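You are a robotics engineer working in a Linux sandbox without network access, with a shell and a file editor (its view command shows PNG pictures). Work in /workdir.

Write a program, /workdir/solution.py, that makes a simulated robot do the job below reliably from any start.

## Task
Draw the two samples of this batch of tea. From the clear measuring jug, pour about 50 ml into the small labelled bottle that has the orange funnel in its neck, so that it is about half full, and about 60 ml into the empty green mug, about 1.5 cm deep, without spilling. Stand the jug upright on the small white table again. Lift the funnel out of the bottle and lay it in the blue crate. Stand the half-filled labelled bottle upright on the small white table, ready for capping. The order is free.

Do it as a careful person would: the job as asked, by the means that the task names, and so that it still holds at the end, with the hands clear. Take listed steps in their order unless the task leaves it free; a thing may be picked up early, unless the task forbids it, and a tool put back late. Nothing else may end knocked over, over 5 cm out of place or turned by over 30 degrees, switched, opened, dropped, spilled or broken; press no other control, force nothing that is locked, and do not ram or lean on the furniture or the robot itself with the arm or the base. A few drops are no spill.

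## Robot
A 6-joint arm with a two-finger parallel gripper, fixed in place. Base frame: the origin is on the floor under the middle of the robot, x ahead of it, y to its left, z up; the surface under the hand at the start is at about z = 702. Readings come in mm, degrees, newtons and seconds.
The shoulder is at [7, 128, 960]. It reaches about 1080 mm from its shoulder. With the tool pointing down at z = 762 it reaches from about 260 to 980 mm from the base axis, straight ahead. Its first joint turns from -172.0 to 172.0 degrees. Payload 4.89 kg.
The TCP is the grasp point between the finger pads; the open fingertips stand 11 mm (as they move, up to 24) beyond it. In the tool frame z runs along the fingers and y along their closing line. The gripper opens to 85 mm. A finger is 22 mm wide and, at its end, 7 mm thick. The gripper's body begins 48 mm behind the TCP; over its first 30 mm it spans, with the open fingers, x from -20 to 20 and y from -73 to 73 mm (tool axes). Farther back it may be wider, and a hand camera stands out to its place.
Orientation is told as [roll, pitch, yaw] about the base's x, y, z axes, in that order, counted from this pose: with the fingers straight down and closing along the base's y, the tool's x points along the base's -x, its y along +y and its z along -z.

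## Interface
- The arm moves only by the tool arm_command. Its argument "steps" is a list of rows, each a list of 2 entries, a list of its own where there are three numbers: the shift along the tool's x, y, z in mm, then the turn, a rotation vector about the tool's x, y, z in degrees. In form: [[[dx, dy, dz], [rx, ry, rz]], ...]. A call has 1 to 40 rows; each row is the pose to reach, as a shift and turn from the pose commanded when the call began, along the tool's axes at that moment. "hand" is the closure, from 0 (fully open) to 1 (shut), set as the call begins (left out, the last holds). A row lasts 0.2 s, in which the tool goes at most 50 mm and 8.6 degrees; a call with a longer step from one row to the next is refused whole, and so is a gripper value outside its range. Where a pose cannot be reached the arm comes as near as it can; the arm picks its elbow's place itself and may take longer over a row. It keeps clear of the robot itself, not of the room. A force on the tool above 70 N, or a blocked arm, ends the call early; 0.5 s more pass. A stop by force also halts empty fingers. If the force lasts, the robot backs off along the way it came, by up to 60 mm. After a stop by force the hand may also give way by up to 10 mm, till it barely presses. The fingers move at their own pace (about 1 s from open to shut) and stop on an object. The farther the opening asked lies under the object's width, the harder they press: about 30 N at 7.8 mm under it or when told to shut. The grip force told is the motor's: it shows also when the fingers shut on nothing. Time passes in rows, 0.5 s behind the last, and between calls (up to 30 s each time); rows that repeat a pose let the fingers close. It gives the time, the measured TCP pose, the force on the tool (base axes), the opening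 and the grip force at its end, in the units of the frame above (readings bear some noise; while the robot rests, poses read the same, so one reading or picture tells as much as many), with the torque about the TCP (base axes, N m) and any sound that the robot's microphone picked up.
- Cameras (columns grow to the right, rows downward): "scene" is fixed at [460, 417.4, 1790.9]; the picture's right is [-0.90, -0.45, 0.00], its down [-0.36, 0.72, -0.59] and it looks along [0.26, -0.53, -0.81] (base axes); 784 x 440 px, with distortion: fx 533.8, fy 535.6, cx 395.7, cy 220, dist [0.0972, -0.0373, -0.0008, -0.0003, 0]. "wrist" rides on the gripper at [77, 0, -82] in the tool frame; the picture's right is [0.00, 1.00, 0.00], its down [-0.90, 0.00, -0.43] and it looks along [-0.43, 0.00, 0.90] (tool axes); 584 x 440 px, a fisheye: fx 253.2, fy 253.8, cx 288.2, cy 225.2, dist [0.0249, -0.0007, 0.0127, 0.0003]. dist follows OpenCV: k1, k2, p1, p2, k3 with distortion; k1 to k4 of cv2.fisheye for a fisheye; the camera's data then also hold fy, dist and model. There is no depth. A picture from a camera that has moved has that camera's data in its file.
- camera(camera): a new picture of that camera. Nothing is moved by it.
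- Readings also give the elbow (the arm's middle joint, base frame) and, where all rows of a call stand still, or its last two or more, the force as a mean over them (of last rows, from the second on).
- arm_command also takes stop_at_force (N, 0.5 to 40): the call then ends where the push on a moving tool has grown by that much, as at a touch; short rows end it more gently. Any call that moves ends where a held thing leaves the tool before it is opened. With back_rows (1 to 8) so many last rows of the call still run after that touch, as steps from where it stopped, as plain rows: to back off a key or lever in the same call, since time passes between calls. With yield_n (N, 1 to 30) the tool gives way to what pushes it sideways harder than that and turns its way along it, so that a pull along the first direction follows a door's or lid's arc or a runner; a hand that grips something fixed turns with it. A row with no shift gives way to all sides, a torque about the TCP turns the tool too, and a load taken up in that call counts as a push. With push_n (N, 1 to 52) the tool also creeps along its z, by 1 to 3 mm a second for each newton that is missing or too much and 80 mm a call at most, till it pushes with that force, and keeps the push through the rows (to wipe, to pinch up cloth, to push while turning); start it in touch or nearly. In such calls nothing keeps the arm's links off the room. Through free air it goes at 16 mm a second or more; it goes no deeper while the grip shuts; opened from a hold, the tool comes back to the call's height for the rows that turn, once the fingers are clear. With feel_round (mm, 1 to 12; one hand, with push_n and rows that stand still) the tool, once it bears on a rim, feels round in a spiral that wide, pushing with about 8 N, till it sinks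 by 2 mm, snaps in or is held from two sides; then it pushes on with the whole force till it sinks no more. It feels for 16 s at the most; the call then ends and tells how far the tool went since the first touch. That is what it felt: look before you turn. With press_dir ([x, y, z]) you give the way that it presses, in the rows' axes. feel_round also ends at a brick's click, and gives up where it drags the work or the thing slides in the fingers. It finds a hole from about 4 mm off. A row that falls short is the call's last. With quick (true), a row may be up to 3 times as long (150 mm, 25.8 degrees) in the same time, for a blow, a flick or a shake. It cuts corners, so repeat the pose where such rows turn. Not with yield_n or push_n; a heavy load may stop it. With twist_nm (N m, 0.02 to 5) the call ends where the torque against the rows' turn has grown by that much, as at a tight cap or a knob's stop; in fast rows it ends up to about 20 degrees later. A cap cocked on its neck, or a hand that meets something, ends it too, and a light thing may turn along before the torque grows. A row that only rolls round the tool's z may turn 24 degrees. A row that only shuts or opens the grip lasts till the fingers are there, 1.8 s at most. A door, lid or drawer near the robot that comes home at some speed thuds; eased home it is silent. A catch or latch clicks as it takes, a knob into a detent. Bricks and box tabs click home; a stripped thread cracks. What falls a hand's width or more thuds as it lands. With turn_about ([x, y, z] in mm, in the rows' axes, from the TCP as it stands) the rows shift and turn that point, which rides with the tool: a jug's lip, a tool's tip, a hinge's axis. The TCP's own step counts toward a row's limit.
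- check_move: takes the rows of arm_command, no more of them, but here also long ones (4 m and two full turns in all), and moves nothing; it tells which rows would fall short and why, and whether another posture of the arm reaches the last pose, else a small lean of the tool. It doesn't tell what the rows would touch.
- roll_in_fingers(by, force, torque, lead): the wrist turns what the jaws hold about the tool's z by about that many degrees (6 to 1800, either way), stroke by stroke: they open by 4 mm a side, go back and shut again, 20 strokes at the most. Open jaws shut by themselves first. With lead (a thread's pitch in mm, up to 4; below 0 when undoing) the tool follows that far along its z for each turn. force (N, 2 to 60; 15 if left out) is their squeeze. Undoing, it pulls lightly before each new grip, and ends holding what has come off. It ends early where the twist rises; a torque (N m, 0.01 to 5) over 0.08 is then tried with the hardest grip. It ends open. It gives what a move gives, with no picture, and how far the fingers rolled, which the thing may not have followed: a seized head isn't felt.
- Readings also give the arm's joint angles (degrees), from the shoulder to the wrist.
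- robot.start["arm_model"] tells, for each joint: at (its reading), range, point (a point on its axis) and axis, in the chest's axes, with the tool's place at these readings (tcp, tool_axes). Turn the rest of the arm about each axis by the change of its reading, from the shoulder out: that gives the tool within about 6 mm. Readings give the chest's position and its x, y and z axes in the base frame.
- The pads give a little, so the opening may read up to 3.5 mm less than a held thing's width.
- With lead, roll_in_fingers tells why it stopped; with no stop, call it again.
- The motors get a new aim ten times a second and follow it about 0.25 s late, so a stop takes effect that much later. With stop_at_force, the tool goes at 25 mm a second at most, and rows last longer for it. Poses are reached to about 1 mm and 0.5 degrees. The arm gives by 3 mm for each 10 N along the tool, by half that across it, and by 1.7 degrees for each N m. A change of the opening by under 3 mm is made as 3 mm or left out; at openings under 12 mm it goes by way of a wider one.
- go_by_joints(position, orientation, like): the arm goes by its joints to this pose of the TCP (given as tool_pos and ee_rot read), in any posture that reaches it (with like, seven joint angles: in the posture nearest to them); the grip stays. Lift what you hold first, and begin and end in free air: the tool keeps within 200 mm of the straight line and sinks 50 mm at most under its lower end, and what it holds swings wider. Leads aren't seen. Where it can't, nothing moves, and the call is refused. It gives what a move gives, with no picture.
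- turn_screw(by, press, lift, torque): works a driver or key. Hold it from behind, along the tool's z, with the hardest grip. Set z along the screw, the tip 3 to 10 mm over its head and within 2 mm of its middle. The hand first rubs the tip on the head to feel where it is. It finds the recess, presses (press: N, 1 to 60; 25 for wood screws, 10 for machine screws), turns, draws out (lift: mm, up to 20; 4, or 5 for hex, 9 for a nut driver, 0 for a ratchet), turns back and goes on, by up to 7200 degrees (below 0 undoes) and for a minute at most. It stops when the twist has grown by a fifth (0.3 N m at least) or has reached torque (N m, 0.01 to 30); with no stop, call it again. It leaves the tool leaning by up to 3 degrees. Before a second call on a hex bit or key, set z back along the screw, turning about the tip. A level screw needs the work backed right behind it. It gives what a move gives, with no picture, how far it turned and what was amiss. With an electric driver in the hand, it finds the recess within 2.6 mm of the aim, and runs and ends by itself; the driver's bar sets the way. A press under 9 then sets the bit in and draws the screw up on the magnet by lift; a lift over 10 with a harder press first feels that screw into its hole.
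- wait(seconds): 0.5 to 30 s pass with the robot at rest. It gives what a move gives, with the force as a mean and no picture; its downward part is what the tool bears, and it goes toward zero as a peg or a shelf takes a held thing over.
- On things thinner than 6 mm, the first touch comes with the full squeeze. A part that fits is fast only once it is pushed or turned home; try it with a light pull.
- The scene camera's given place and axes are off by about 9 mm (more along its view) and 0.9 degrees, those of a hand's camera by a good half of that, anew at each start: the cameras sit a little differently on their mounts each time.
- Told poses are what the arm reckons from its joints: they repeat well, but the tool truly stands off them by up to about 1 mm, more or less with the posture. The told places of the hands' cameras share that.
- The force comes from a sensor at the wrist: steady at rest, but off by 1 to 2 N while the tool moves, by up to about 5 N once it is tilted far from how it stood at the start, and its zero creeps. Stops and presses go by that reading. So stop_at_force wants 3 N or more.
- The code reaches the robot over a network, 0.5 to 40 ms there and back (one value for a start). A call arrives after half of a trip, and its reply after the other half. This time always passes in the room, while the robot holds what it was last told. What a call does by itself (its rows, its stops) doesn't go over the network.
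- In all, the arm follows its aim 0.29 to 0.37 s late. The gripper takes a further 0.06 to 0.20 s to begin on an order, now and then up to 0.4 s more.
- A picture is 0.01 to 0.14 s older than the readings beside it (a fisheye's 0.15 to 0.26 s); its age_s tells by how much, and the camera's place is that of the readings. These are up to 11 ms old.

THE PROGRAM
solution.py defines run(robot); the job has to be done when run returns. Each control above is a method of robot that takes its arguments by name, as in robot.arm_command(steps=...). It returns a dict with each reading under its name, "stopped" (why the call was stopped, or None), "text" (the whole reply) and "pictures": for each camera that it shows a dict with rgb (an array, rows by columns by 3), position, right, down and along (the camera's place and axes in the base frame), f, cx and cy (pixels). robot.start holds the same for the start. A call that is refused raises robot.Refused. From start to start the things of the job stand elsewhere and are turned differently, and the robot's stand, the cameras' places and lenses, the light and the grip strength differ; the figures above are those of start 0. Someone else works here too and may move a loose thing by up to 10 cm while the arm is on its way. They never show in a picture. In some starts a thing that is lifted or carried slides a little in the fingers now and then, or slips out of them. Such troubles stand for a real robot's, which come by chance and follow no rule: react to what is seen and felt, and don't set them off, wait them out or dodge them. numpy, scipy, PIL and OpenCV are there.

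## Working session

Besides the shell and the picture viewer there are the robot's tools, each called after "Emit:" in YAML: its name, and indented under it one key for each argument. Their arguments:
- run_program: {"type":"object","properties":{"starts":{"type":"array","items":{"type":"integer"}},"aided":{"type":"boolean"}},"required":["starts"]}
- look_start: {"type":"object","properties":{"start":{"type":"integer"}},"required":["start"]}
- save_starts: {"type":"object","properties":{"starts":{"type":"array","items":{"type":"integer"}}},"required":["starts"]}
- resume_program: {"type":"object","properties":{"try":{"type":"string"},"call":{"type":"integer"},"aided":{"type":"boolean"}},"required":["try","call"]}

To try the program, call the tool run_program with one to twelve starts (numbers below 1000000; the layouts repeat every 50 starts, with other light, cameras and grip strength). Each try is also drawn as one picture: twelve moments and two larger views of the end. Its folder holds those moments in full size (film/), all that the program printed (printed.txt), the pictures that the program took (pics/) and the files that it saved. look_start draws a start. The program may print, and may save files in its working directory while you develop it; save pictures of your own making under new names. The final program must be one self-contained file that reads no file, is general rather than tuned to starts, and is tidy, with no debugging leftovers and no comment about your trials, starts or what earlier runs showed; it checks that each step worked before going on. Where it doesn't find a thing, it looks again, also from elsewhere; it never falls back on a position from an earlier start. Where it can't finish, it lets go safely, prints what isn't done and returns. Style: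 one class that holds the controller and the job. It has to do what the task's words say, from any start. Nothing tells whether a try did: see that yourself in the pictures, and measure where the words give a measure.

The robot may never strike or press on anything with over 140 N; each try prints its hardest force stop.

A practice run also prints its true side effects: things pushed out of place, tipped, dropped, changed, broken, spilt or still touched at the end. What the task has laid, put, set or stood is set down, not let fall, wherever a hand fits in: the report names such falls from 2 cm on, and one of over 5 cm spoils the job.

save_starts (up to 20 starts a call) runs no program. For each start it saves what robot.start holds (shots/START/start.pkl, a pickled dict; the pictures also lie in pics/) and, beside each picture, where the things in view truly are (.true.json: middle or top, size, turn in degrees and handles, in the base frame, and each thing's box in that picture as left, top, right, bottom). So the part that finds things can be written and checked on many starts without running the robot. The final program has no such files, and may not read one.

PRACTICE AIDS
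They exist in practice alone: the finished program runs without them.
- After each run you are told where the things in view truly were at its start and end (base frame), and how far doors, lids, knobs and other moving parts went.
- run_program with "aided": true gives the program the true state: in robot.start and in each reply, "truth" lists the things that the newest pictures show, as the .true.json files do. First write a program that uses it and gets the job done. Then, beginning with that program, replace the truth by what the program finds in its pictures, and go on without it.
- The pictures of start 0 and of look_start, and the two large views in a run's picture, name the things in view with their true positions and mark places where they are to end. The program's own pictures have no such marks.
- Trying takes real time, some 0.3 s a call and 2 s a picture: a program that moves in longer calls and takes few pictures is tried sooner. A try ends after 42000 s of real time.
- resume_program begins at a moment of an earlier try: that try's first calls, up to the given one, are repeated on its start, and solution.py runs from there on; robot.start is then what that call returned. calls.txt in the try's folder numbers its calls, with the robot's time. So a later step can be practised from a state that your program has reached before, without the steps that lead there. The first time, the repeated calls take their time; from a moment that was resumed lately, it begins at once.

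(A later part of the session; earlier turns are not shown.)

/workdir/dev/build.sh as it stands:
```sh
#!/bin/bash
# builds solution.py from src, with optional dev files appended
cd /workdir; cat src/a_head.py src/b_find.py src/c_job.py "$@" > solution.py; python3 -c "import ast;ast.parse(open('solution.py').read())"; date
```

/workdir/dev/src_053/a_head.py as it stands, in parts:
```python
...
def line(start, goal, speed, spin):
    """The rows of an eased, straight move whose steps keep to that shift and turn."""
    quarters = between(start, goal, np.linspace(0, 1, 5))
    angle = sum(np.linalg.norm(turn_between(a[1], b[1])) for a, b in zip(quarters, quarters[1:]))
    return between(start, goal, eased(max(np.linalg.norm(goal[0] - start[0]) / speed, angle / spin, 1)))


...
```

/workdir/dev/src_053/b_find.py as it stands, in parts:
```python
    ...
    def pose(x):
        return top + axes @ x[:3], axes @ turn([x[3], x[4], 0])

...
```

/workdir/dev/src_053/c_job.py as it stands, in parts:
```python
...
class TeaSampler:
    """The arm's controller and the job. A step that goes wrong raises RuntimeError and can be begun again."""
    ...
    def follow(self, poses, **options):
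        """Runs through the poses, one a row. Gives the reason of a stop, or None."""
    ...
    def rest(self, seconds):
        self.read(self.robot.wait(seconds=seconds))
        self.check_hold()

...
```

View /workdir/runs/053_start13320/film.png

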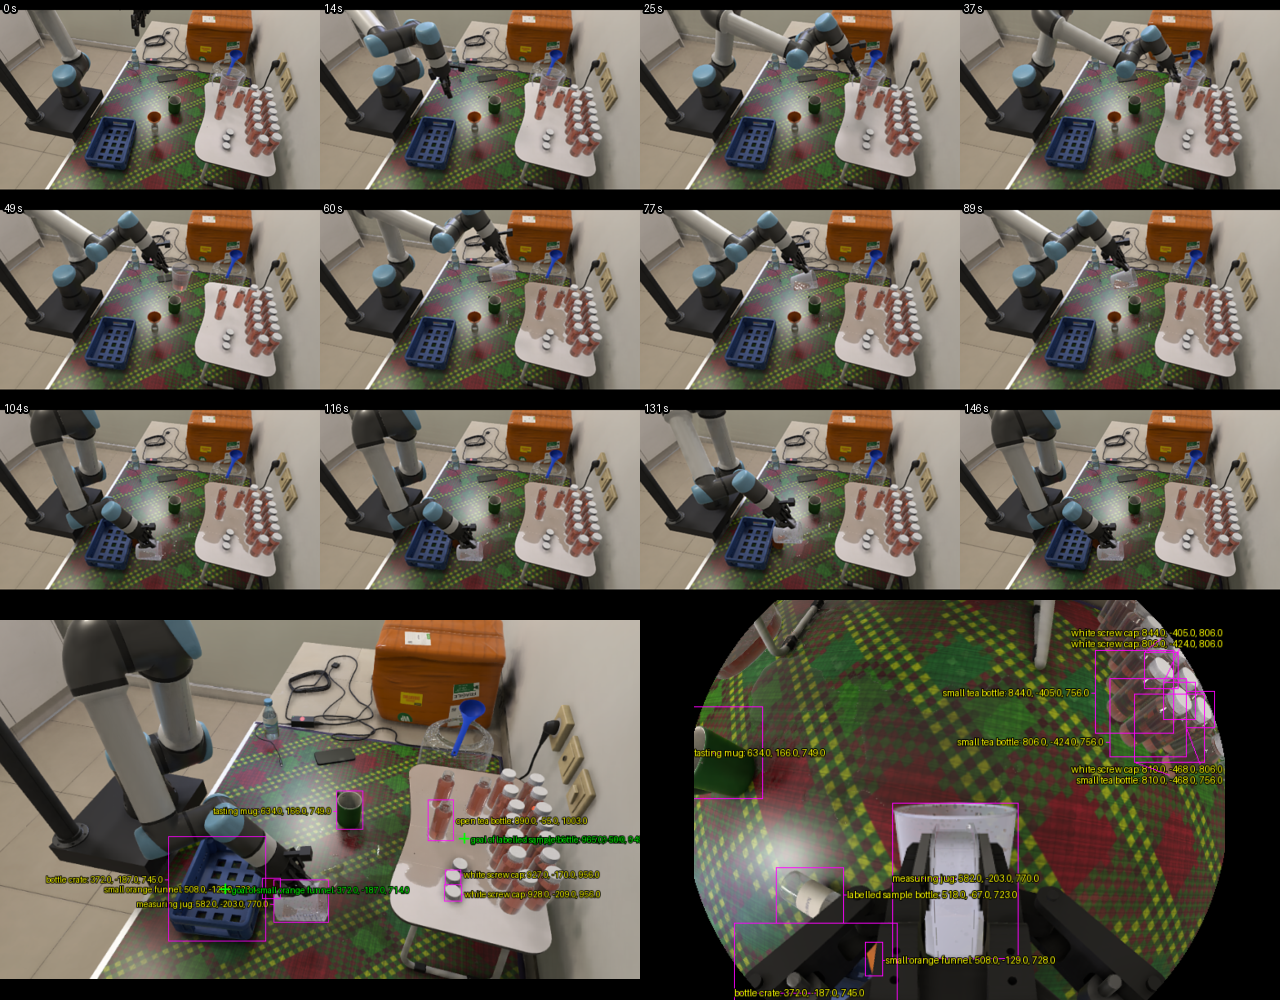

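```bash
cd /workdir && cp solution.py dev/cand_053.py; cut -c1-220 runs/053_start13320/calls.txt | sed -n 1,130p; ls runs/053_start13320/pics | grep png | tr '\n' ' '; cat dev/t_seat.py; cat dev/show.py
```

```text
1 1.0 s wait
2 1.0 s camera
3 3.9 s arm_command
4 4.9 s wait
5 4.9 s camera
6 8.3 s arm_command
7 9.3 s wait
8 9.3 s camera
9 12.8 s arm_command
10 13.8 s wait
11 13.8 s camera
12 18.9 s arm_command
13 19.9 s wait
14 19.9 s camera
15 22.0 s arm_command
16 23.0 s wait
17 23.0 s camera
18 24.5 s arm_command
19 25.5 s wait
20 25.5 s camera
21 25.6 s check_move
22 27.1 s arm_command
23 28.1 s wait
24 28.1 s camera
25 30.5 s arm_command
26 32.3 s arm_command
27 34.3 s arm_command
28 36.6 s arm_command
29 38.8 s arm_command
30 39.8 s wait
31 39.8 s camera
32 43.4 s arm_command
33 44.4 s wait
34 44.4 s camera
35 45.8 s arm_command
36 46.8 s wait
37 46.8 s camera
38 48.8 s arm_command
39 49.8 s wait
40 49.8 s camera
41 51.4 s arm_command
42 54.8 s arm_command
43 56.1 s arm_command
44 57.2 s arm_command
45 59.2 s arm_command
46 60.2 s wait
47 60.2 s camera
48 62.9 s arm_command
49 63.9 s wait
50 63.9 s camera
51 65.2 s arm_command
52 66.2 s wait
53 66.2 s camera
54 67.4 s arm_command
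55 68.4 s wait
56 68.4 s camera
57 69.7 s arm_command
58 70.7 s wait
59 70.7 s camera
60 71.9 s arm_command
61 72.9 s wait
62 72.9 s camera
63 74.2 s arm_command
64 75.2 s wait
65 75.2 s camera
66 76.5 s arm_command
67 77.5 s wait
68 77.5 s camera
69 78.7 s arm_command
70 79.7 s wait
71 79.7 s camera
72 81.0 s arm_command
73 82.0 s wait
74 82.0 s camera
75 83.2 s arm_command
76 84.2 s wait
77 84.2 s camera
78 85.5 s arm_command
79 86.5 s wait
80 86.5 s camera
81 87.7 s arm_command
82 88.7 s wait
83 88.7 s camera
84 89.9 s arm_command
85 90.9 s wait
86 90.9 s camera
87 92.2 s arm_command
88 93.2 s wait
89 93.2 s camera
90 94.4 s arm_command
91 95.4 s wait
92 95.4 s camera
93 96.7 s arm_command
94 97.7 s wait
95 97.7 s camera
96 98.1 s check_move
97 98.1 s check_move
98 103.6 s arm_command
99 106.3 s arm_command
100 110.0 s arm_command
101 111.0 s wait
102 111.0 s camera
103 111.4 s check_move
104 114.3 s arm_command
105 116.4 s arm_command
106 120.0 s arm_command
107 121.0 s wait
108 121.0 s camera
109 121.5 s check_move
110 124.3 s arm_command
111 126.2 s arm_command
112 129.9 s arm_command
113 130.9 s wait
114 130.9 s camera
115 131.3 s check_move
116 134.2 s arm_command
117 136.3 s arm_command
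118 140.0 s arm_command
119 141.0 s wait
120 141.0 s camera
121 141.4 s check_move
122 144.2 s arm_command
123 145.8 s arm_command
000_scene.png 000_wrist.png 002_wrist.png 005_wrist.png 009_wrist.png 013_wrist.png 017_wrist.png 020_wrist.png 024_wrist.png 028_wrist.png 037_wrist.png 041_wrist.png 044_wrist.png 048_wrist.png 057_wrist.png 060_wrist.png 064_wrist.png 067_wrist.png 070_wrist.png 074_wrist.png 077_wrist.png 081_wrist.png 084_wrist.png 087_wrist.png 091_wrist.png 094_wrist.png 098_wrist.png 101_wrist.png 104_wrist.png 108_wrist.png 111_wrist.png 120_wrist.png 127_wrist.png 135_wrist.png 142_wrist.png from off import *
# prints the jug's seat for every picture of a (clean) run in which the jug shows in the hand
for run in sys.argv[1:]:
    fs=timed(run); m,b=calibrate([pic(f) for _,f in fs[1:5]]); print(run,m)
    A=tool_axes(0,35).T; H=(-A@JUG_GRIP,A)
    for t,f in fs[8:]:
        p=pic(f); v=make_view(p,m,22.4); pos,T=tool_of(p)
        j=find_held_jug(v,pos,pos+T@H[0],T@H[1])
        if j is None: print(' ',t,f[-13:-10],None); continue
        print(' ',t,f[-13:-10],'seat',(pos-j.foot)@j.axes,'turn',turn_between(tool_axes(0,35).T,T.T@j.axes),'tilt %.1f'%np.degrees(np.arccos(j.axes[2,2])),j.volume and round(float(j.volume),1))
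        H=((j.foot-pos)@T,T.T@j.axes)
import sys,pickle,cv2,numpy as np
# show.py out scale cols crop(x0,y0,x1,y1|-) files
out=sys.argv[1]; sc=float(sys.argv[2]); cols=int(sys.argv[3]); crop=sys.argv[4]
ims=[]
for f in sys.argv[5:]:
    im=pickle.load(open(f,'rb'))['rgb'][:,:,::-1].copy() if f.endswith('pkl') else cv2.imread(f)
    if crop!='-':
        x0,y0,x1,y1=map(int,crop.split(',')); im=im[y0:y1,x0:x1]
    im=cv2.resize(im,None,fx=sc,fy=sc,interpolation=cv2.INTER_CUBIC)
    cv2.putText(im,'/'.join(f.split('/')[-3:])[-28:],(3,14),0,0.45,(0,255,255),1); ims.append(im)
h=max(i.shape[0] for i in ims); w=max(i.shape[1] for i in ims)
ims=[cv2.copyMakeBorder(i,0,h-i.shape[0],0,w-i.shape[1],0) for i in ims]
while len(ims)%cols: ims.append(ims[0]*0)
cv2.imwrite(out,np.vstack([np.hstack(ims[i:i+cols]) for i in range(0,len(ims),cols)]))
```

```bash
cd /workdir/dev && python3 t_seat.py ../runs/053_start13320 2>&1 | head -12; cd ..; P=runs/053_start13320/pics; python3 dev/show.py /tmp/a.png 1 3 - $P/028_wrist.png $P/037_wrist.png $P/041_wrist.png $P/044_wrist.png $P/048_wrist.png $P/057_wrist.png; ls runs/053_start13320 runs/053_start13320/film; cat $P/048_wrist.json; cat dev/off.py
```

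```text
../runs/053_start13320 [ 2.1  0.7 -0.9 -0.2 -0.1 -0. ]
  28.1 028 None
  39.8 037 seat [-64.2   1.   93.6] turn [0.2 0.7 0. ] tilt 0.6 372.2
  44.4 041 seat [-80.6   0.8 121.5] turn [-0.2 -0.8 -0. ] tilt 1.6 369.2
  46.8 044 seat [-80.7   0.9 121.1] turn [ 0.  -0.1 -0. ] tilt 0.8 370.3
  49.8 048 seat [-80.8   0.9 120.8] turn [ 0.2  0.3 -0. ] tilt 0.6 370.2
  60.2 057 None
  63.9 060 None
  66.2 064 None
  68.4 067 None
  70.7 070 None
  72.9 074 None
runs/053_start13320:
calls.txt
film
film.png
pics
printed.txt
solution.py

runs/053_start13320/film:
00_0s.png
01_14s.png
02_25s.png
03_37s.png
04_49s.png
05_60s.png
06_77s.png
07_89s.png
08_104s.png
09_116s.png
10_131s.png
11_146s.png
{"position": [613.5, 80.7, 1205.9], "right": [0.1713, -0.9852, 0.0002], "down": [-0.9727, -0.1691, -0.159], "along": [0.1568, 0.027, -0.9873], "f": 253.2, "cx": 288.2, "cy": 225.2, "fy": 253.8, "dist": [0.0249, -0.0007, 0.0127, 0.0003], "model": "fisheye", "age_s": 0.193}import sys,pickle,glob,time,json
exec(open('/workdir/src/a_head.py').read()+open('/workdir/src/b_find.py').read())
np.set_printoptions(precision=1,suppress=True)
L=lambda f:pickle.load(open(f,'rb'))
def pic(f):
    p=json.load(open(f.replace('.png','.json'))); p['rgb']=cv2.imread(f)[:,:,::-1].copy(); return p
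def pics(run): return sorted(glob.glob(f'/workdir/runs/{run}/pics/*wrist.png'))
def mount(run):
    t=''.join(open(f).read() for f in glob.glob(f'/workdir/runs/{run}/printed.txt')+glob.glob(f'/workdir/runs/{run}/**/log.txt',recursive=True)); m=re.search(r'survey \[([^\]]*)\]',t); return np.array(m.group(1).split(),float)
def tr(p,n):
    for t in p['truth']:
        if t['name']==n: return t
def tool_of(p):
    u,_,v=np.linalg.svd(np.column_stack([p['right'],p['down'],p['along']])); A=u@v
    C=np.column_stack([[0,1,0],[-0.90,0,-0.43],[-0.43,0,0.90]]); u,_,v=np.linalg.svd(C); C=u@v
    T=A@C.T; return np.array(p['position'])-T@CAMERA,T
def timed(run):
    ts=[0.]+[float(l.split()[1]) for l in open(f'/workdir/runs/{run}/calls.txt') if l.split()[-1]=='camera']
    return list(zip(ts,pics(run)))
def held_pics(run):
    ev=[(float(l.split()[0]),l.split()[1]) for l in open(f'/workdir/runs/{run}/log.txt') if ' take jug' in l or ' down jug' in l]
    for t,f in timed(run):
        e=[k for s,k in ev if s<t]
        if e and e[-1]=='take': yield t,f
```

View /tmp/a.png

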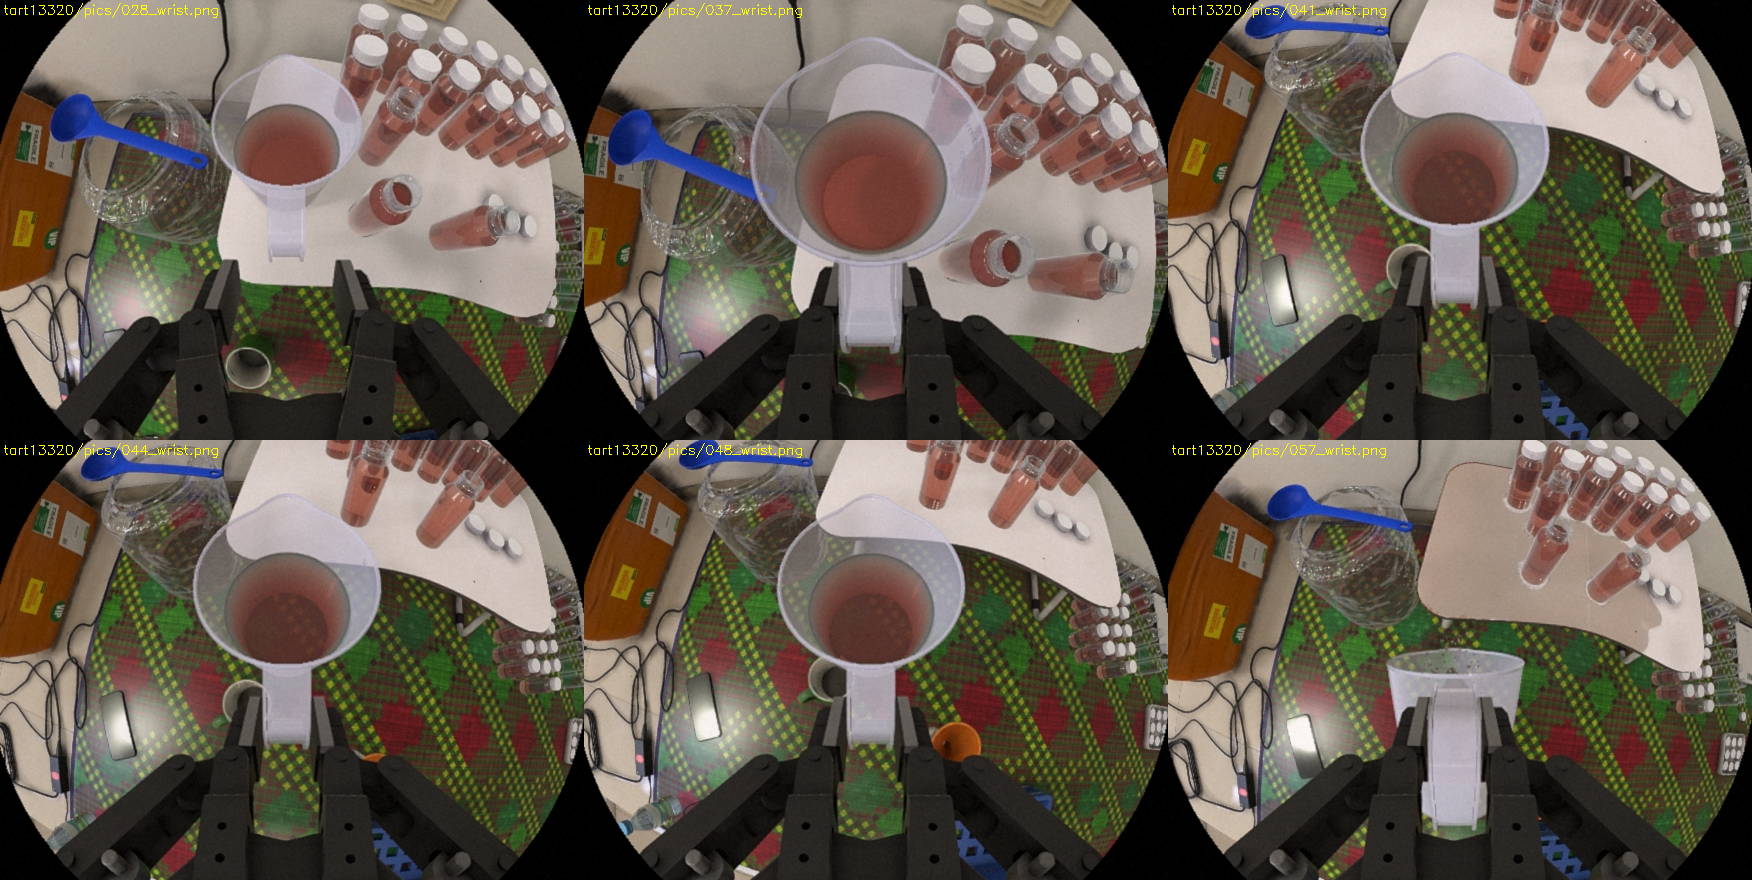

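```bash
cd /workdir && for d in runs/0{35,38,39,43,44,45,46,48,51,52,53}_*; do if grep -q -E "Trouble|stopped" $d/printed.txt 2>/dev/null; then echo "$d: $(grep -E 'Trouble|stopped' $d/printed.txt | uniq | head -4 | tr '\n' ' ')"; fi; done; cat dev/dbg.py; sed -n 1,45p runs/052_start11319/log.txt | cut -c1-200; cat dev/x_replay.py
```

```text
runs/035_start2034: Trouble: the jug bears too early to be level. 
runs/035_start4036: Trouble: a move fell short (out of reach). 
runs/038_start5021: Trouble: row 1 steps farther than a row can; nothing moved. Trouble: the jug has swung in the fingers. 
runs/038_start5025: Trouble: the jug has swung in the fingers. Trouble: a move fell short (out of reach). Trouble: a move fell short (stopped in row 19: the arm was blocked (forearm on something outside); the commanded pose is now the measured one). Trouble: a move fell short (stopped in row 11: the arm was blocked (forearm on something outside); the commanded pose is now the measured one). 
runs/039_start5021: Trouble: the jug has swung in the fingers. Trouble: the jug bears too early to be level. Trouble: a move fell short (out of reach). Trouble: a move fell short (stopped in row 18: the arm was blocked (forearm on something outside); the commanded pose is now the measured one). 
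runs/039_start5025: Trouble: the jug bears too early to be level. 
runs/043_start6308: Trouble: the jug has slid in the fingers. 
runs/043_start6517: Trouble: the jug slid in the fingers as it was lifted. 
runs/043_start6824: Trouble: the jug has slid in the fingers. 
runs/044_start42: Trouble: the jug's rim is out of reach. 
runs/044_start43: Trouble: the jug has slid in the fingers. 
runs/046_start9210: Trouble: the jug has slid in the fingers. 
runs/046_start9630: Trouble: the jug bears too early to be level. 
runs/046_start9842: Trouble: the jug bears too early to be level. 
runs/048_start9842: Trouble: the jug slid in the fingers as it was lifted. 
runs/052_start11319: stopped the jug has slid in the fingers 
runs/053_start13320: Trouble: the jug has slid in the fingers. Trouble: the jug bears too early to be level. Trouble: the jug's seat in the fingers is not seen. Trouble: the jug bears too early to be level. 


import inspect, traceback
np.set_printoptions(precision=1, suppress=True, linewidth=200)
_S = [None]; _LOG = open('log.txt', 'w')
def note(*items):
    print(_S[0].reply['clock'] if _S[0] else '', *[np.round(i, 1) if isinstance(i, (float, np.ndarray, np.floating)) else i for i in items], flush=True, file=_LOG)
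def _wrap(name, after):
    f = getattr(TeaSampler, name)
    def g(self, *a, **k):
        _S[0] = self
        r = f(self, *a, **k); after(self, r, *a); return r
    setattr(TeaSampler, name, g)
def _wrapf(name, after):
    f = globals()[name]
    def g(*a, **k):
        r = f(*a, **k); after(r, inspect.stack()[1].function, *a); return r
    globals()[name] = g
_wrap('survey', lambda s, r: note('survey', s.mount, s.bench, s.places['mug'][:2], s.places['funnel'][:2], s.crate.middle[:2], s.crate.heading))
_wrap('find_jug', lambda s, r: note('jug', s.jug.foot, s.jug.heading))
_wrap('take', lambda s, r, n, *a: note('take', n, s.width, float(s.reply['gripper_force'])))
_wrap('touch_down', lambda s, r, g, f: note('down', s.held.name, s.pose[0][:2], s.pose[0][2] - g[0][2], 'w', s.width))
_wrap('take_in', lambda s, r, v: note('  look', sorted(r)))
_wrap('sight', lambda s, r, v, *o: note('sight', v.name, s.volume, s.places['mug'][:2], s.places['funnel'][:2]))
_wrap('pour_once', lambda s, r, v, h, a: note('pour', v.name, r, 'head', h, 'amount', a, 'lag', s.lag))
def _h(r, c, view, grip, foot, axes):
    if r is None: note('  held None')
    else:
        d = ((r.foot + r.axes[:, 2] * 120) - (foot + axes[:, 2] * 120)) @ axes; a = turn_between(axes, r.axes)
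        if np.abs(d).max() > 2.5 or np.abs(a).max() > 1.2 or r.volume is None: note('  held', d, a, r.volume)
_wrapf('find_held_jug', _h)
_wrapf('fit_rim', lambda r, c, view, v, g, *a: c != 'find_rims' and note('  rim', v.name, (r[0] - g)[:2], int(100 * r[1])))
_wrapf('find_bottle', lambda r, c, *a: note('  bottle', c, r))
_wrapf('find_crate', lambda r, c, *a: c != 'survey' and note('  crate', *((r.middle[:2], r.heading) if r else [None])))
_wrapf('find_loose_funnel', lambda r, c, *a: note('  loose', *((r.middle[:2], r.heading, 100 * r.share) if r else [None])))
_rc = TeaSampler.recover
def _rc2(self):
    note('recover', self.pose[0], self.width, str(self.reply['stopped'])); _rc(self)
TeaSampler.recover = _rc2
_fo = TeaSampler.follow
def _fo2(self, poses, **o):
    try: return _fo(self, poses, **o)
    finally:
        e = np.linalg.norm(self.pose[0] - poses[-1][0]); a = np.linalg.norm(turn_between(self.pose[1], poses[-1][1]))
        if (e > 4 or a > 2 or self.reply['stopped']) and 'stop_at_force' not in o: note('  off', self.pose[0] - poses[-1][0], a, str(self.reply['stopped']), [f.function for f in inspect.stack()[2:5]])
TeaSampler.follow = _fo2
_wrapf('sample_stands', lambda r, c, *a: note('  stands', r))
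_wrap('laying_poses', lambda s, r: note('  lay', tool_heading(r[1]) - s.crate.heading, s.room_for([r[1]], but=['crate', 'bench'])))
def _fin(s, r):
    if not s.held: s.go(camera_pose((450, -100, 1420), 20, 15)); s.look()
_wrap('run', _fin)
_wrapf('find_tea', lambda r, c, *a: note('  tea', inspect.stack()[2].function, r))
_wrap('turning_stroke', lambda s, r: note('  stroke', bearing(r[0][0] - s.jug.foot) % 360, bearing(r[-1][0] - s.jug.foot) % 360, np.degrees(np.arcsin(r[0][1][2, 0]))))
import time as _t
_ss = TeaSampler.sits_still
def _ss2(self):
    c0, p0, t0 = self.reply['clock'], self.pose, _t.process_time(); g = globals(); f = g['fit_jug_rim']; got = []
    g['fit_jug_rim'] = lambda v, fo, ax, r: (got.append((fo, ax, f(v, fo, ax, r))), got[-1][2])[1]
    try: r = _ss(self)
    finally: g['fit_jug_rim'] = f
    fo, ax, (sh, fo2, ax2) = got[0]
    note('  glance', r, 'share', 100 * sh, 'turn', turn_between(ax, ax2), 'rim', (fo2 + ax2[:, 2] * 120 - fo - ax[:, 2] * 120) @ ax, 'tilt', np.degrees(np.arccos(ax[2, 2])), 'clock', c0, self.reply['clock'], 'ms', int(1000 * (_t.process_time() - t0)))
    return r
TeaSampler.sits_still = _ss2
_pt = pour_tilt
def pour_tilt(v, a):
    r = _pt(v, a)
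    if inspect.stack()[1].function == 'pour_once': note('  last', r)
    return r
14.1 survey [ 7.2  3.2 -8.7 -0.5 -0.2 -0.4] 702.0 [315.8 126.3] [570.4 -50.4] [ 365. -385.] 105.0
23.9   tea find_jug [ 922.8  131.6 1027.1]
26.4   tea find_jug [ 922.4  132.  1026.8]
26.4 jug [922.4 132.  949. ] 9.8
28.6   tea take_jug [ 922.2  131.6 1026.7]
37.3 take jug 22.4 27.1
46.5   held [ -2.    0.5 -78. ] [ 0.2 51.6 -0.1] None

np.set_printoptions(precision=1, suppress=True, linewidth=200)
def run(robot):
    s = TeaSampler(robot)
    def tell(tag):
        r = robot.camera(camera="wrist")
        j = [t for t in r['truth'] if 'jug' in t['name']]
        print(tag, s.reply['clock'], s.pose[0], s.width, s.reply['ft_force'], s.reply['wrist_torque'], str(s.reply['stopped'])[:30], (j[0]['centre'] - s.pose[0], j[0]['tilt'], j[0]['yaw'], j[0]['foot_top_z']) if j else None)
    tell('over')
    deepest = raised(s.pose, -35)
    s.follow(between(s.pose, deepest, np.arange(1, 25) / 24), stop_at_force=4.0); tell('down')
    s.rest(0.5); tell('rest')
    s.grip(46); tell('open')
```

```bash
cd /workdir && for r in 043_start6308 043_start6517 043_start6824 048_start9842 038_start5021 039_start5021 038_start5025 039_start5025 035_start2034; do echo "== $r"; f=$(ls runs/$r/log.txt 2>/dev/null); [ -n "$f" ] && grep -E "take jug|held|recover|down jug|pour " $f | cut -c1-170 | head -14; done; cd dev; for r in 044_start43 046_start9630 046_start9842; do python3 t_seat.py ../runs/$r 2>&1 | grep -v None | cut -c1-120; done
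```

```text
== 043_start6308
37.9 take jug 22.4 32.6
46.2   held [  8.9   0.5 -57.2] [ 0.5 30.2 -0.1] 354.1
46.2 recover [ 694.4   35.6 1068.4] 22.8 None
49.9   held [ 1.1 -0.1 -8.1] [-0.1  7.8  0. ] 373.2
53.4   held [ 0.1 -0.  -3. ] [-0.   2.7 -0. ] 372.9
62.7 down jug [941.   78.6] 2.4 w 22.8
100.1 take jug 22.4 32.1
108.3   held [-0.8 -0.2  0.1] [ 0.3 -1.3 -0. ] 370.8
138.8 pour mug True head 43.3 amount 62.0 lag 0.0
143.6   held [ 1.4 -0.1 -4.3] [-0.2  2.4  0. ] 304.5
169.7 pour funnel True head 31.5 amount 52.0 lag -0.7
188.6 down jug [916.9  73.8] 1.4 w 22.8
== 043_start6517
94.3 take jug 22.4 37.3
97.5   held [  1.1   0.  -11.9] [-1.5  2.5  0. ] 368.2
107.2 recover [ 751.   107.6 1122.4] 85.1 None
127.9 take jug 22.4 38.1
131.2   held [ 0.1 -0.5 -2.4] [ 0.1  3.1 -0. ] 372.4
135.5   held [ 1.6 -0.2 -3.3] [ 0.1  1.9 -0. ] 372.1
142.4   held [ 2.7 -0.2 -6.4] [-0.1  4.6  0. ] 369.1
147.2   held [ 1.   0.2 -2.7] [0.  2.3 0. ] 368.6
153.4   held [ 2.4 -0.1 -4.8] [ 0.4  3.8 -0. ] 369.9
162.1   held [-0.6  0.8 -0.2] [-0.3  0.  -0. ] None
171.6 pour mug True head 77.1 amount 62.0 lag 0.0
208.7 pour funnel True head 34.3 amount 52.0 lag 1.2
213.5   held [ 5.4 -0.4 -3.9] [0.1 0.4 0. ] 256.0
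227.6 down jug [811.3 120. ] 2.9 w 22.4
== 043_start6824
36.9 take jug 22.4 22.0
44.9   held [ 1.7 -0.5 -6.1] [ 0.4  3.1 -0. ] 372.2
66.9   held [ 0.9 -0.7 -6.6] [-0.2  4.  -0. ] 354.6
76.4 pour mug True head 118.1 amount 62.0 lag 0.0
81.0   held [ 4.1  0.7 -5.9] [-0.3  3.4  0. ] 278.0
105.9 pour funnel True head 74.6 amount 52.0 lag -6.0
110.5   held [  1.6   0.2 -11.4] [ 0.1  9.4 -0. ] None
110.5 recover [408.6 -80.2 984.7] 22.4 None
128.8 down jug [857.7 121.9] 1.9 w 22.4
160.8 take jug 22.4 21.6
193.4 down jug [864.2 118.1] 1.8 w 22.4
== 048_start9842
123.5 take jug 22.4 43.8
126.7   held [  1.7  -0.3 -11.9] [-0.4  2.  -0. ] 372.3
136.1 recover [ 816.6  114.6 1121.4] 85.1 None
155.9 take jug 22.4 43.2
174.8   held [ 1.5 -0.1 -2.8] [0.3 2.1 0. ] 369.2
198.1 pour mug True head 61.5 amount 62.0 lag 0.0
228.8 pour funnel True head 36.3 amount 52.0 lag -2.0
246.9 down jug [869.3 124.3] 1.0 w 22.8
== 038_start5021
37.5 take jug 22.8 26.9
44.0   held [  1.8  -1.7 -17.2] [ 0.2  2.9 -0. ] 370.8
63.5   held [  1.7   0.9 -13.5] [-0.4 11.5  0. ] 324.7
63.5 recover [ 539.3 -142.   915.3] 22.8 None
78.8   held [ 1.2  0.2 -7.7] [-0.3  6.2  0. ] 344.3
78.8 recover [ 322.1 -207.6  993.3] 22.8 None
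98.2 down jug [906.1 120.6] 8.4 w 22.8
129.2 take jug 22.4 28.6
173.1 pour mug True head 137.0 amount 37.2 lag 0.0
193.6   held [ 1.2 -0.4 -3.2] [-0.1  2.  -0. ] 293.7
202.9 pour funnel True head 56.2 amount 52.0 lag 0.9
223.2 down jug [910.  109.1] 2.3 w 22.8
== 039_start5021
37.3 take jug 22.4 27.8
45.3   held None
53.1   held None
61.1   held None
65.8   held None
70.9   held None
75.6   held None
83.1   held None
87.8   held None
93.8   held None
100.9   held None
105.7   held None
114.4   held [ 11.9   0.2 -60.5] [ 0.3 31.5 -0.1] 355.6
114.4 recover [749.1  11.9 982.7] 22.8 None
== 038_start5025
92.7 take jug 22.4 20.6
98.9   held [ -5.2  -1.  -67.5] [ 0.3 46.8 -0.1] None
98.9 recover [ 646.    45.3 1072. ] 22.7 None
105.2   held [  2.8   2.2 -22.8] [-0.1 21.8  0. ] None
108.1 recover [ 614.9   35.1 1079.1] 22.7 None
112.1 recover [ 614.9   33.7 1095.1] 22.7 None
116.0 recover [ 614.7   33.3 1106.2] 22.7 None
120.1 recover [ 614.3   32.6 1113.8] 22.7 None
124.0 recover [ 614.1   32.6 1117.1] 22.7 None
128.0 recover [ 614.    32.2 1119.7] 22.7 None
132.0 recover [ 614.7   31.8 1121.5] 22.7 None
136.0 recover [ 614.6   31.6 1122.9] 22.7 None
139.9 recover [ 614.1   32.1 1123.1] 22.7 None
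146.1 recover [650.2  97.6 914.9] 22.7 stopped in row 19: the arm was blocked (forearm on something outside); the commanded pose is now the measured one
== 039_start5025
92.1 take jug 22.4 20.6
133.5 pour mug True head 55.6 amount 62.0 lag 0.0
161.5 pour funnel True head 94.3 amount 52.0 lag 0.0
175.2   held [ 1.2 -0.8 -3.6] [-0.1  2.   0. ] 252.6
182.2 recover [ 827.   107.3 1063.4] 22.4 stopped in row 9: the force on the tool changed by as much as was asked; the commanded pose now lies on the row's line, as far a
188.2   held [  3.6   0.  -12. ] [-0.   7.9  0. ] 253.1
197.4 down jug [825.8 106.9] 1.2 w 22.4
== 035_start2034
36.6 take jug 22.3 28.5
81.1 pour mug True head 117.4 amount 62.0 lag 0.0
112.7 pour funnel True head 39.9 amount 52.0 lag -0.0
130.6 recover [ 859.   173.8 1055.4] 22.3 stopped in row 15: the force on the tool changed by as much as was asked; the commanded pose now lies on the row's line, as far 
136.8   held [ 3.   0.1 -6.8] [-0.1  4.5  0. ] 252.9
146.1 down jug [858.1 173.8] 0.9 w 22.9
../runs/044_start43 [ 1.6 -0.7 -3.  -0.3 -0.2 -0. ]
  41.0 037 seat [-64.5   0.9  94.1] turn [-0.1  0.3  0. ] tilt 0.6 373.1
  45.7 041 seat [-66.8   0.9  97.9] turn [ 0.  11.2 -0. ] tilt 11.0 371.3
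  51.1 046 seat [-66.9   0.9  98. ] turn [ 0.  11.2 -0. ] tilt 0.1 370.1
  58.3 051 seat [-66.9   0.9  97.7] turn [-0.1 11.5 -0. ] tilt 0.2 370.6
  63.8 056 seat [-67.    0.9  97.7] turn [ 0.2 11.6 -0. ] tilt 0.1 369.6
  91.0 072 seat [-69.7   0.9 100.2] turn [-0.1 17.5  0. ] tilt 2.3 310.9
  95.7 077 seat [-69.3   1.   99.6] turn [ 0.1 18.5 -0. ] tilt 1.1 312.2
  98.9 080 seat [-69.4   0.9  99.8] turn [-0.1 18.6  0. ] tilt 0.2 283.3
  109.9 084 seat [-68.3   0.9 100.1] turn [ 0.2 25.3 -0. ] tilt 6.7 311.0
  156.7 123 seat [-64.5   0.9  93.8] turn [-0.5  1.  -0. ] tilt 0.6 313.9
  161.4 126 seat [-64.5   0.9  95.3] turn [-0.  -0.2 -0. ] tilt 0.8 309.5
  167.4 131 seat [-65.3   0.9  96.2] turn [-0.   2.9 -0. ] tilt 2.9 308.6
  174.5 136 seat [-65.3   0.9  96.2] turn [ 0.1  2.8 -0. ] tilt 2.8 308.2
  180.1 140 seat [-65.4   0.9  96.4] turn [ 0.1  2.8 -0. ] tilt 0.2 307.4
  183.2 144 seat [-65.4   0.9  96.4] turn [ 0.1  2.8 -0. ] tilt 0.2 307.6
  187.9 149 seat [-65.5   1.   96.3] turn [ 0.2  2.9 -0. ] tilt 0.4 307.6
  197.9 155 seat [-65.8   0.9  96.9] turn [ 0.1  4.6 -0. ] tilt 40.7 292.6
  212.4 163 seat [-65.9   0.9  96.5] turn [-0.  5. -0.] tilt 0.1 251.1
  218.0 166 seat [-66.    0.9  96.7] turn [-0.   4.9 -0. ] tilt 0.3 252.2
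../runs/046_start9630 [ 6.8  0.7  2.  -0.6  0.  -0.1]
  38.3 037 seat [-64.1   0.6  92.9] turn [-0.3  0.7 -0. ] tilt 0.8 372.7
  42.9 041 seat [-64.1   0.6  94.6] turn [ 0.1 -0.6  0. ] tilt 1.3 371.6
  47.5 046 seat [-64.1   0.7  94.6] turn [-0.  -0.6 -0. ] tilt 0.3 369.1
  54.5 051 seat [-64.2   0.6  94.2] turn [ 0.4 -0.4  0. ] tilt 0.6 368.3
  60.6 056 seat [-64.2   0.7  94.7] turn [ 0.2 -0.6  0. ] tilt 0.7 368.7
  68.4 062 seat [-64.1   0.7  94.6] turn [ 0.1 -0.6 -0. ] tilt 33.0 357.8
  89.8 077 seat [-65.9   0.7  97.8] turn [ 0.3  7.8 -0. ] tilt 8.5 305.4
  96.3 082 seat [-65.9   0.8  98.2] turn [ 0.2  7.6 -0. ] tilt 0.2 305.5
  101.1 086 seat [-66.    0.8  98.3] turn [ 0.1  7.6 -0. ] tilt 0.1 304.4
  112.0 093 seat [-65.7   0.8  97.9] turn [ 0.2  7.9 -0. ] tilt 39.6 288.5
  126.3 102 seat [-65.7   0.8  97.8] turn [ 0.2  7.9 -0. ] tilt 0.2 252.7
  131.9 106 seat [-65.6   0.7  98. ] turn [ 0.2  7.9 -0. ] tilt 0.5 254.1
  143.8 114 seat [-66.3   0.7  99.4] turn [ 0.2 11.5  0. ] tilt 3.8 255.7
  147.5 118 seat [-66.2   0.8  98.9] turn [ 0.2 11.7  0. ] tilt 0.6 254.8
../runs/046_start9842 [ 0.7  1.2 -2.6  0.  -0.2  0.3]
  128.4 106 seat [-63.6   0.6  94.8] turn [-0.3  0.1 -0. ] tilt 0.0 372.5
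  132.6 110 seat [-65.    0.7  97.4] turn [-0.3  4.9 -0. ] tilt 4.7 370.1
  137.1 114 seat [-65.1   0.7  97.4] turn [-0.2  5.  -0. ] tilt 0.2 369.6
  144.1 119 seat [-65.1   0.6  96.9] turn [-0.1  5.3 -0. ] tilt 0.6 369.3
  150.3 124 seat [-65.3   0.8  97.4] turn [-0.1  5.1 -0. ] tilt 0.5 369.7
  158.1 129 seat [-65.2   0.8  97.2] turn [-0.1  5.3 -0. ] tilt 33.0 352.8
  172.2 138 seat [-65.7   0.7  97.7] turn [ 0.6  4.9 -0.1] tilt 0.9 302.5
  178.9 142 seat [-65.7   0.7  98. ] turn [ 0.1  8.4 -0. ] tilt 3.9 306.6
  190.5 148 seat [-66.1   0.7  99.2] turn [-0.  12.6 -0. ] tilt 43.3 285.4
  204.7 156 seat [-66.7   0.7 100.1] turn [ 0.  16.9 -0. ] tilt 4.4 252.7
  210.0 160 seat [-66.4   0.6  99.7] turn [ 0.1 17.2 -0. ] tilt 0.2 255.9
  221.1 168 seat [-66.9   0.6 101.2] turn [ 0.1 21.6 -0. ] tilt 4.9 256.5
  224.7 171 seat [-66.9   0.6 101.4] turn [ 0.2 21.5 -0. ] tilt 1.4 255.3
```

```bash
cd /workdir && cat > dev/x_tell.py <<'E'

np.set_printoptions(precision=2, suppress=True, linewidth=200)
def tell(s, tag, picture=True):
    j = None
    if picture:
        r = s.robot.camera(camera="wrist")
        j = [t for t in r.get('truth', []) if 'jug' in t['name']]
        j = (np.round(j[0]['centre'] - s.pose[0], 1), j[0].get('tilt'), j[0].get('yaw'), j[0].get('foot_top_z')) if j else None
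    print(tag, s.reply['clock'], np.round(s.pose[0], 1), s.width, s.reply['gripper_force'], 'F', s.reply['ft_force'], 'T', s.reply['wrist_torque'], str(s.reply['stopped'])[:24], j)
E
cat > /tmp/x1.py <<'E'
def run(robot):
    s = TeaSampler(robot)
    tell(s, 'start'); s.rest(0.5); tell(s, 'rest')
E
dev/build.sh dev/x_tell.py /tmp/x1.py
```

```text
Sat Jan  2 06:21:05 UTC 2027
```

Emit:
resume_program:
  try: "053_start13320"
  call: 43
  aided: true

```text
start 13320: the program ran to its end; ended at 57 s after 3 calls; force stops 0; side effects: jug tipped; spilled 298 ml or g; jug is still touched; something was spilt; picture: runs/054_start13320/film.png
truly, at the start (base frame, mm): measuring jug middle [907.0, 131.0, 1009.0], turned 10.0 degrees; labelled sample bottle middle [570.0, -50.0, 756.0], turned -90.0 degrees; tasting mug middle [634.0, 166.0, 749.0], turned 131.0 degrees; white lap table top [965.0, -50.0, 949.0], turned -90.0 degrees; small orange funnel middle [570.0, -50.0, 815.0], turned -90.0 degrees; crate top [372.0, -187.0, 714.0], turned -84.0 degrees
truly, at the end (base frame, mm): measuring jug middle [832.0, 118.0, 1019.0], turned 10.0 degrees; labelled sample bottle middle [570.0, -50.0, 756.0], turned -90.0 degrees; tasting mug middle [634.0, 166.0, 749.0], turned 131.0 degrees; white lap table top [965.0, -50.0, 949.0], turned -90.0 degrees; small orange funnel middle [570.0, -50.0, 815.0], turned -90.0 degrees; crate top [372.0, -187.0, 714.0], turned -84.0 degrees; open tea bottle middle [893.0, 45.0, 1003.0], turned -20.0 degrees; open tea bottle middle [974.0, 42.0, 1003.0], turned -90.0 degrees; white screw cap middle [1025.0, 76.0, 1053.0], turned -90.0 degrees; open tea bottle middle [890.0, -55.0, 1003.0], turned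 50.0 degrees; white screw cap middle [1027.0, 22.0, 1053.0], turned -43.0 degrees; small tea bottle middle [1025.0, 76.0, 1003.0], turned -90.0 degrees; small tea bottle middle [1027.0, 22.0, 1003.0], turned -43.0 degrees; white screw cap middle [1034.0, -25.0, 1053.0], turned 4.0 degrees; white screw cap middle [1084.0, 72.0, 1053.0], turned -121.0 degrees; white lap table middle [956.0, -51.0, 932.0], turned -90.0 degrees
start 56.1 [ 843.1  120.  1094.3] 22.8 25.8 F [-0.4, -0.8, -3.3] T [0.13, -0.21, 0.07] stopped in row 4: the fo (array([-10.1,  -2. , -76.3]), 68, 10.0, [927.0, 1110.0])
rest 57.2 [ 843.5  119.9 1095.4] 22.8 25.7 F [-0.9, -0.8, -3.6] T [0.13, -0.31, 0.05] None (array([-11.5,  -1.9, -76.4]), 69, 10.0, [928.0, 1111.0])
```

Emit:
resume_program:
  try: "053_start13320"
  call: 41
  aided: true

```text
start 13320: the program ran to its end; ended at 52 s after 3 calls; force stops 0; side effects: jug is still touched; picture: runs/055_start13320/film.png
truly, at the start (base frame, mm): measuring jug middle [907.0, 131.0, 1009.0], turned 10.0 degrees; labelled sample bottle middle [570.0, -50.0, 756.0], turned -90.0 degrees; tasting mug middle [634.0, 166.0, 749.0], turned 131.0 degrees; white lap table top [965.0, -50.0, 949.0], turned -90.0 degrees; small orange funnel middle [570.0, -50.0, 815.0], turned -90.0 degrees; crate top [372.0, -187.0, 714.0], turned -84.0 degrees
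truly, at the end (base frame, mm): measuring jug middle [692.0, 94.0, 1032.0], turned 10.0 degrees; labelled sample bottle middle [570.0, -50.0, 756.0], turned -90.0 degrees; tasting mug middle [634.0, 166.0, 749.0], turned 131.0 degrees; white lap table top [965.0, -50.0, 949.0], turned -90.0 degrees; small orange funnel middle [570.0, -50.0, 815.0], turned -90.0 degrees; crate top [372.0, -187.0, 714.0], turned -84.0 degrees; open tea bottle middle [892.0, 45.0, 1003.0], turned -20.0 degrees; open tea bottle middle [890.0, -55.0, 1003.0], turned 50.0 degrees; open tea bottle middle [974.0, 42.0, 1003.0], turned -90.0 degrees; white lap table middle [956.0, -51.0, 932.0], turned -90.0 degrees; white screw cap middle [1025.0, 76.0, 1053.0], turned -90.0 degrees; white screw cap middle [1026.0, 22.0, 1053.0], turned -43.0 degrees; white screw cap middle [942.0, -136.0, 956.0], turned -90.0 degrees; small tea bottle middle [1025.0, 76.0, 1003.0], turned -90.0 degrees; white screw cap middle [927.0, -170.0, 956.0], turned 120.0 degrees; small tea bottle middle [1026.0, 22.0, 1003.0], turned -43.0 degrees
start 51.4 [ 626.3   82.5 1094.7] 22.8 25.8 F [-0.7, -1.7, -5.2] T [0.16, 0.16, 0.13] None (array([ 65.7,  11.5, -63.7]), 1, 10.0, [970.0, 1092.0])
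rest 52.4 [ 626.5   82.4 1095.4] 22.8 25.7 F [-1.0, -1.4, -5.3] T [0.11, 0.12, 0.1] None (array([ 65.5,  11.6, -63.4]), 1, 10.0, [971.0, 1093.0])
```

Emit:
resume_program:
  try: "053_start13320"
  call: 32
  aided: true

```text
start 13320: the program ran to its end; ended at 44 s after 3 calls; force stops 0; side effects: jug is still touched; picture: runs/056_start13320/film.png
truly, at the start (base frame, mm): measuring jug middle [907.0, 131.0, 1009.0], turned 10.0 degrees; labelled sample bottle middle [570.0, -50.0, 756.0], turned -90.0 degrees; tasting mug middle [634.0, 166.0, 749.0], turned 131.0 degrees; white lap table top [965.0, -50.0, 949.0], turned -90.0 degrees; small orange funnel middle [570.0, -50.0, 815.0], turned -90.0 degrees; crate top [372.0, -187.0, 714.0], turned -84.0 degrees
truly, at the end (base frame, mm): measuring jug middle [709.0, 97.0, 1005.0], turned 10.0 degrees; labelled sample bottle middle [570.0, -50.0, 756.0], turned -90.0 degrees; tasting mug middle [634.0, 166.0, 749.0], turned 131.0 degrees; white lap table top [965.0, -50.0, 949.0], turned -90.0 degrees; small orange funnel middle [570.0, -50.0, 815.0], turned -90.0 degrees; crate top [372.0, -187.0, 714.0], turned -84.0 degrees; open tea bottle middle [892.0, 45.0, 1003.0], turned -20.0 degrees; open tea bottle middle [890.0, -55.0, 1003.0], turned 50.0 degrees; open tea bottle middle [974.0, 42.0, 1003.0], turned -90.0 degrees; white lap table middle [956.0, -51.0, 932.0], turned -90.0 degrees; white screw cap middle [1025.0, 76.0, 1053.0], turned -90.0 degrees; white screw cap middle [942.0, -136.0, 956.0], turned -90.0 degrees; white screw cap middle [1026.0, 22.0, 1053.0], turned -43.0 degrees; small tea bottle middle [1025.0, 76.0, 1003.0], turned -90.0 degrees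; small tea bottle middle [1026.0, 22.0, 1003.0], turned -43.0 degrees; white screw cap middle [927.0, -170.0, 956.0], turned 120.0 degrees
start 43.4 [ 642.6   85.3 1068.2] 22.8 25.8 F [-1.2, -1.2, -6.1] T [0.13, 0.06, 0.08] None (array([ 66.4,  11.7, -62.2]), 1, 10.0, [945.0, 1067.0])
rest 44.4 [ 642.8   85.4 1067.7] 22.8 26.1 F [-0.7, -1.9, -5.9] T [0.2, 0.12, 0.14] None (array([ 66.2,  11.6, -62.7]), 0, 10.0, [944.0, 1066.0])
```

```bash
cd /workdir && cat > /tmp/x1.py <<'E'
def run(robot):
    s = TeaSampler(robot)
    tell(s, 'start')
    goal = (np.array([642.8, 85.4, 1068.0]), s.pose[1])
    s.follow(line(s.pose, goal, 5, 5), stop_at_force=3.0); tell(s, 'moved')
    s.rest(0.5); tell(s, 'rest')
    s.rest(1.5); tell(s, 'rest')
E
dev/build.sh dev/x_tell.py /tmp/x1.py
```

```text
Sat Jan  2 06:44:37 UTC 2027
```

Emit:
resume_program:
  try: "053_start13320"
  call: 31
  aided: true

```text
start 13320: the program ran to its end; ended at 46 s after 7 calls; force stops 0; side effects: jug is still touched; picture: runs/057_start13320/film.png
truly, at the start (base frame, mm): measuring jug middle [907.0, 131.0, 1009.0], turned 10.0 degrees; labelled sample bottle middle [570.0, -50.0, 756.0], turned -90.0 degrees; tasting mug middle [634.0, 166.0, 749.0], turned 131.0 degrees; white lap table top [965.0, -50.0, 949.0], turned -90.0 degrees; small orange funnel middle [570.0, -50.0, 815.0], turned -90.0 degrees; crate top [372.0, -187.0, 714.0], turned -84.0 degrees
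truly, at the end (base frame, mm): measuring jug middle [867.0, 123.0, 1009.0], turned 10.0 degrees; labelled sample bottle middle [570.0, -50.0, 756.0], turned -90.0 degrees; tasting mug middle [634.0, 166.0, 749.0], turned 131.0 degrees; white lap table top [965.0, -50.0, 949.0], turned -90.0 degrees; small orange funnel middle [570.0, -50.0, 815.0], turned -90.0 degrees; crate top [372.0, -187.0, 714.0], turned -84.0 degrees; open tea bottle middle [892.0, 45.0, 1003.0], turned -20.0 degrees; open tea bottle middle [974.0, 42.0, 1003.0], turned -90.0 degrees; open tea bottle middle [890.0, -55.0, 1003.0], turned 50.0 degrees; white screw cap middle [1025.0, 76.0, 1053.0], turned -90.0 degrees; small tea bottle middle [1025.0, 76.0, 1003.0], turned -90.0 degrees; white screw cap middle [1026.0, 22.0, 1053.0], turned -43.0 degrees; small tea bottle middle [1026.0, 22.0, 1003.0], turned -43.0 degrees; white lap table middle [956.0, -51.0, 932.0], turned -90.0 degrees; white screw cap middle [1034.0, -25.0, 1053.0], turned 4.0 degrees; small tea bottle middle [1034.0, -25.0, 1003.0], turned 4.0 degrees
start 39.8 [ 858.8  121.8 1070.4] 22.3 24.7 F [-0.9, -1.0, -5.7] T [0.11, 0.03, 0.07] None (array([ 49.2,   8.2, -36.4]), 0, 10.0, [974.0, 1094.0])
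moved 42.8 [ 816.2  114.7 1071.1] 23.5 0.4 F [-2.2, -2.0, -1.5] T [0.22, -0.22, 0.11] stopped in row 12: the f (array([ 50.8,   8.3, -62.1]), 0, 10.0, [949.0, 1070.0])
rest 43.8 [ 816.1  114.7 1071.2] 22.8 26.1 F [-2.0, -1.6, -2.3] T [0.2, -0.26, 0.1] None (array([ 50.9,   8.3, -62.2]), 0, 10.0, [949.0, 1069.0])
rest 45.8 [ 816.1  114.7 1071.1] 22.8 26.1 F [-1.7, -1.6, -2.4] T [0.19, -0.26, 0.1] None (array([ 50.9,   8.3, -62.1]), 0, 10.0, [949.0, 1069.0])
```

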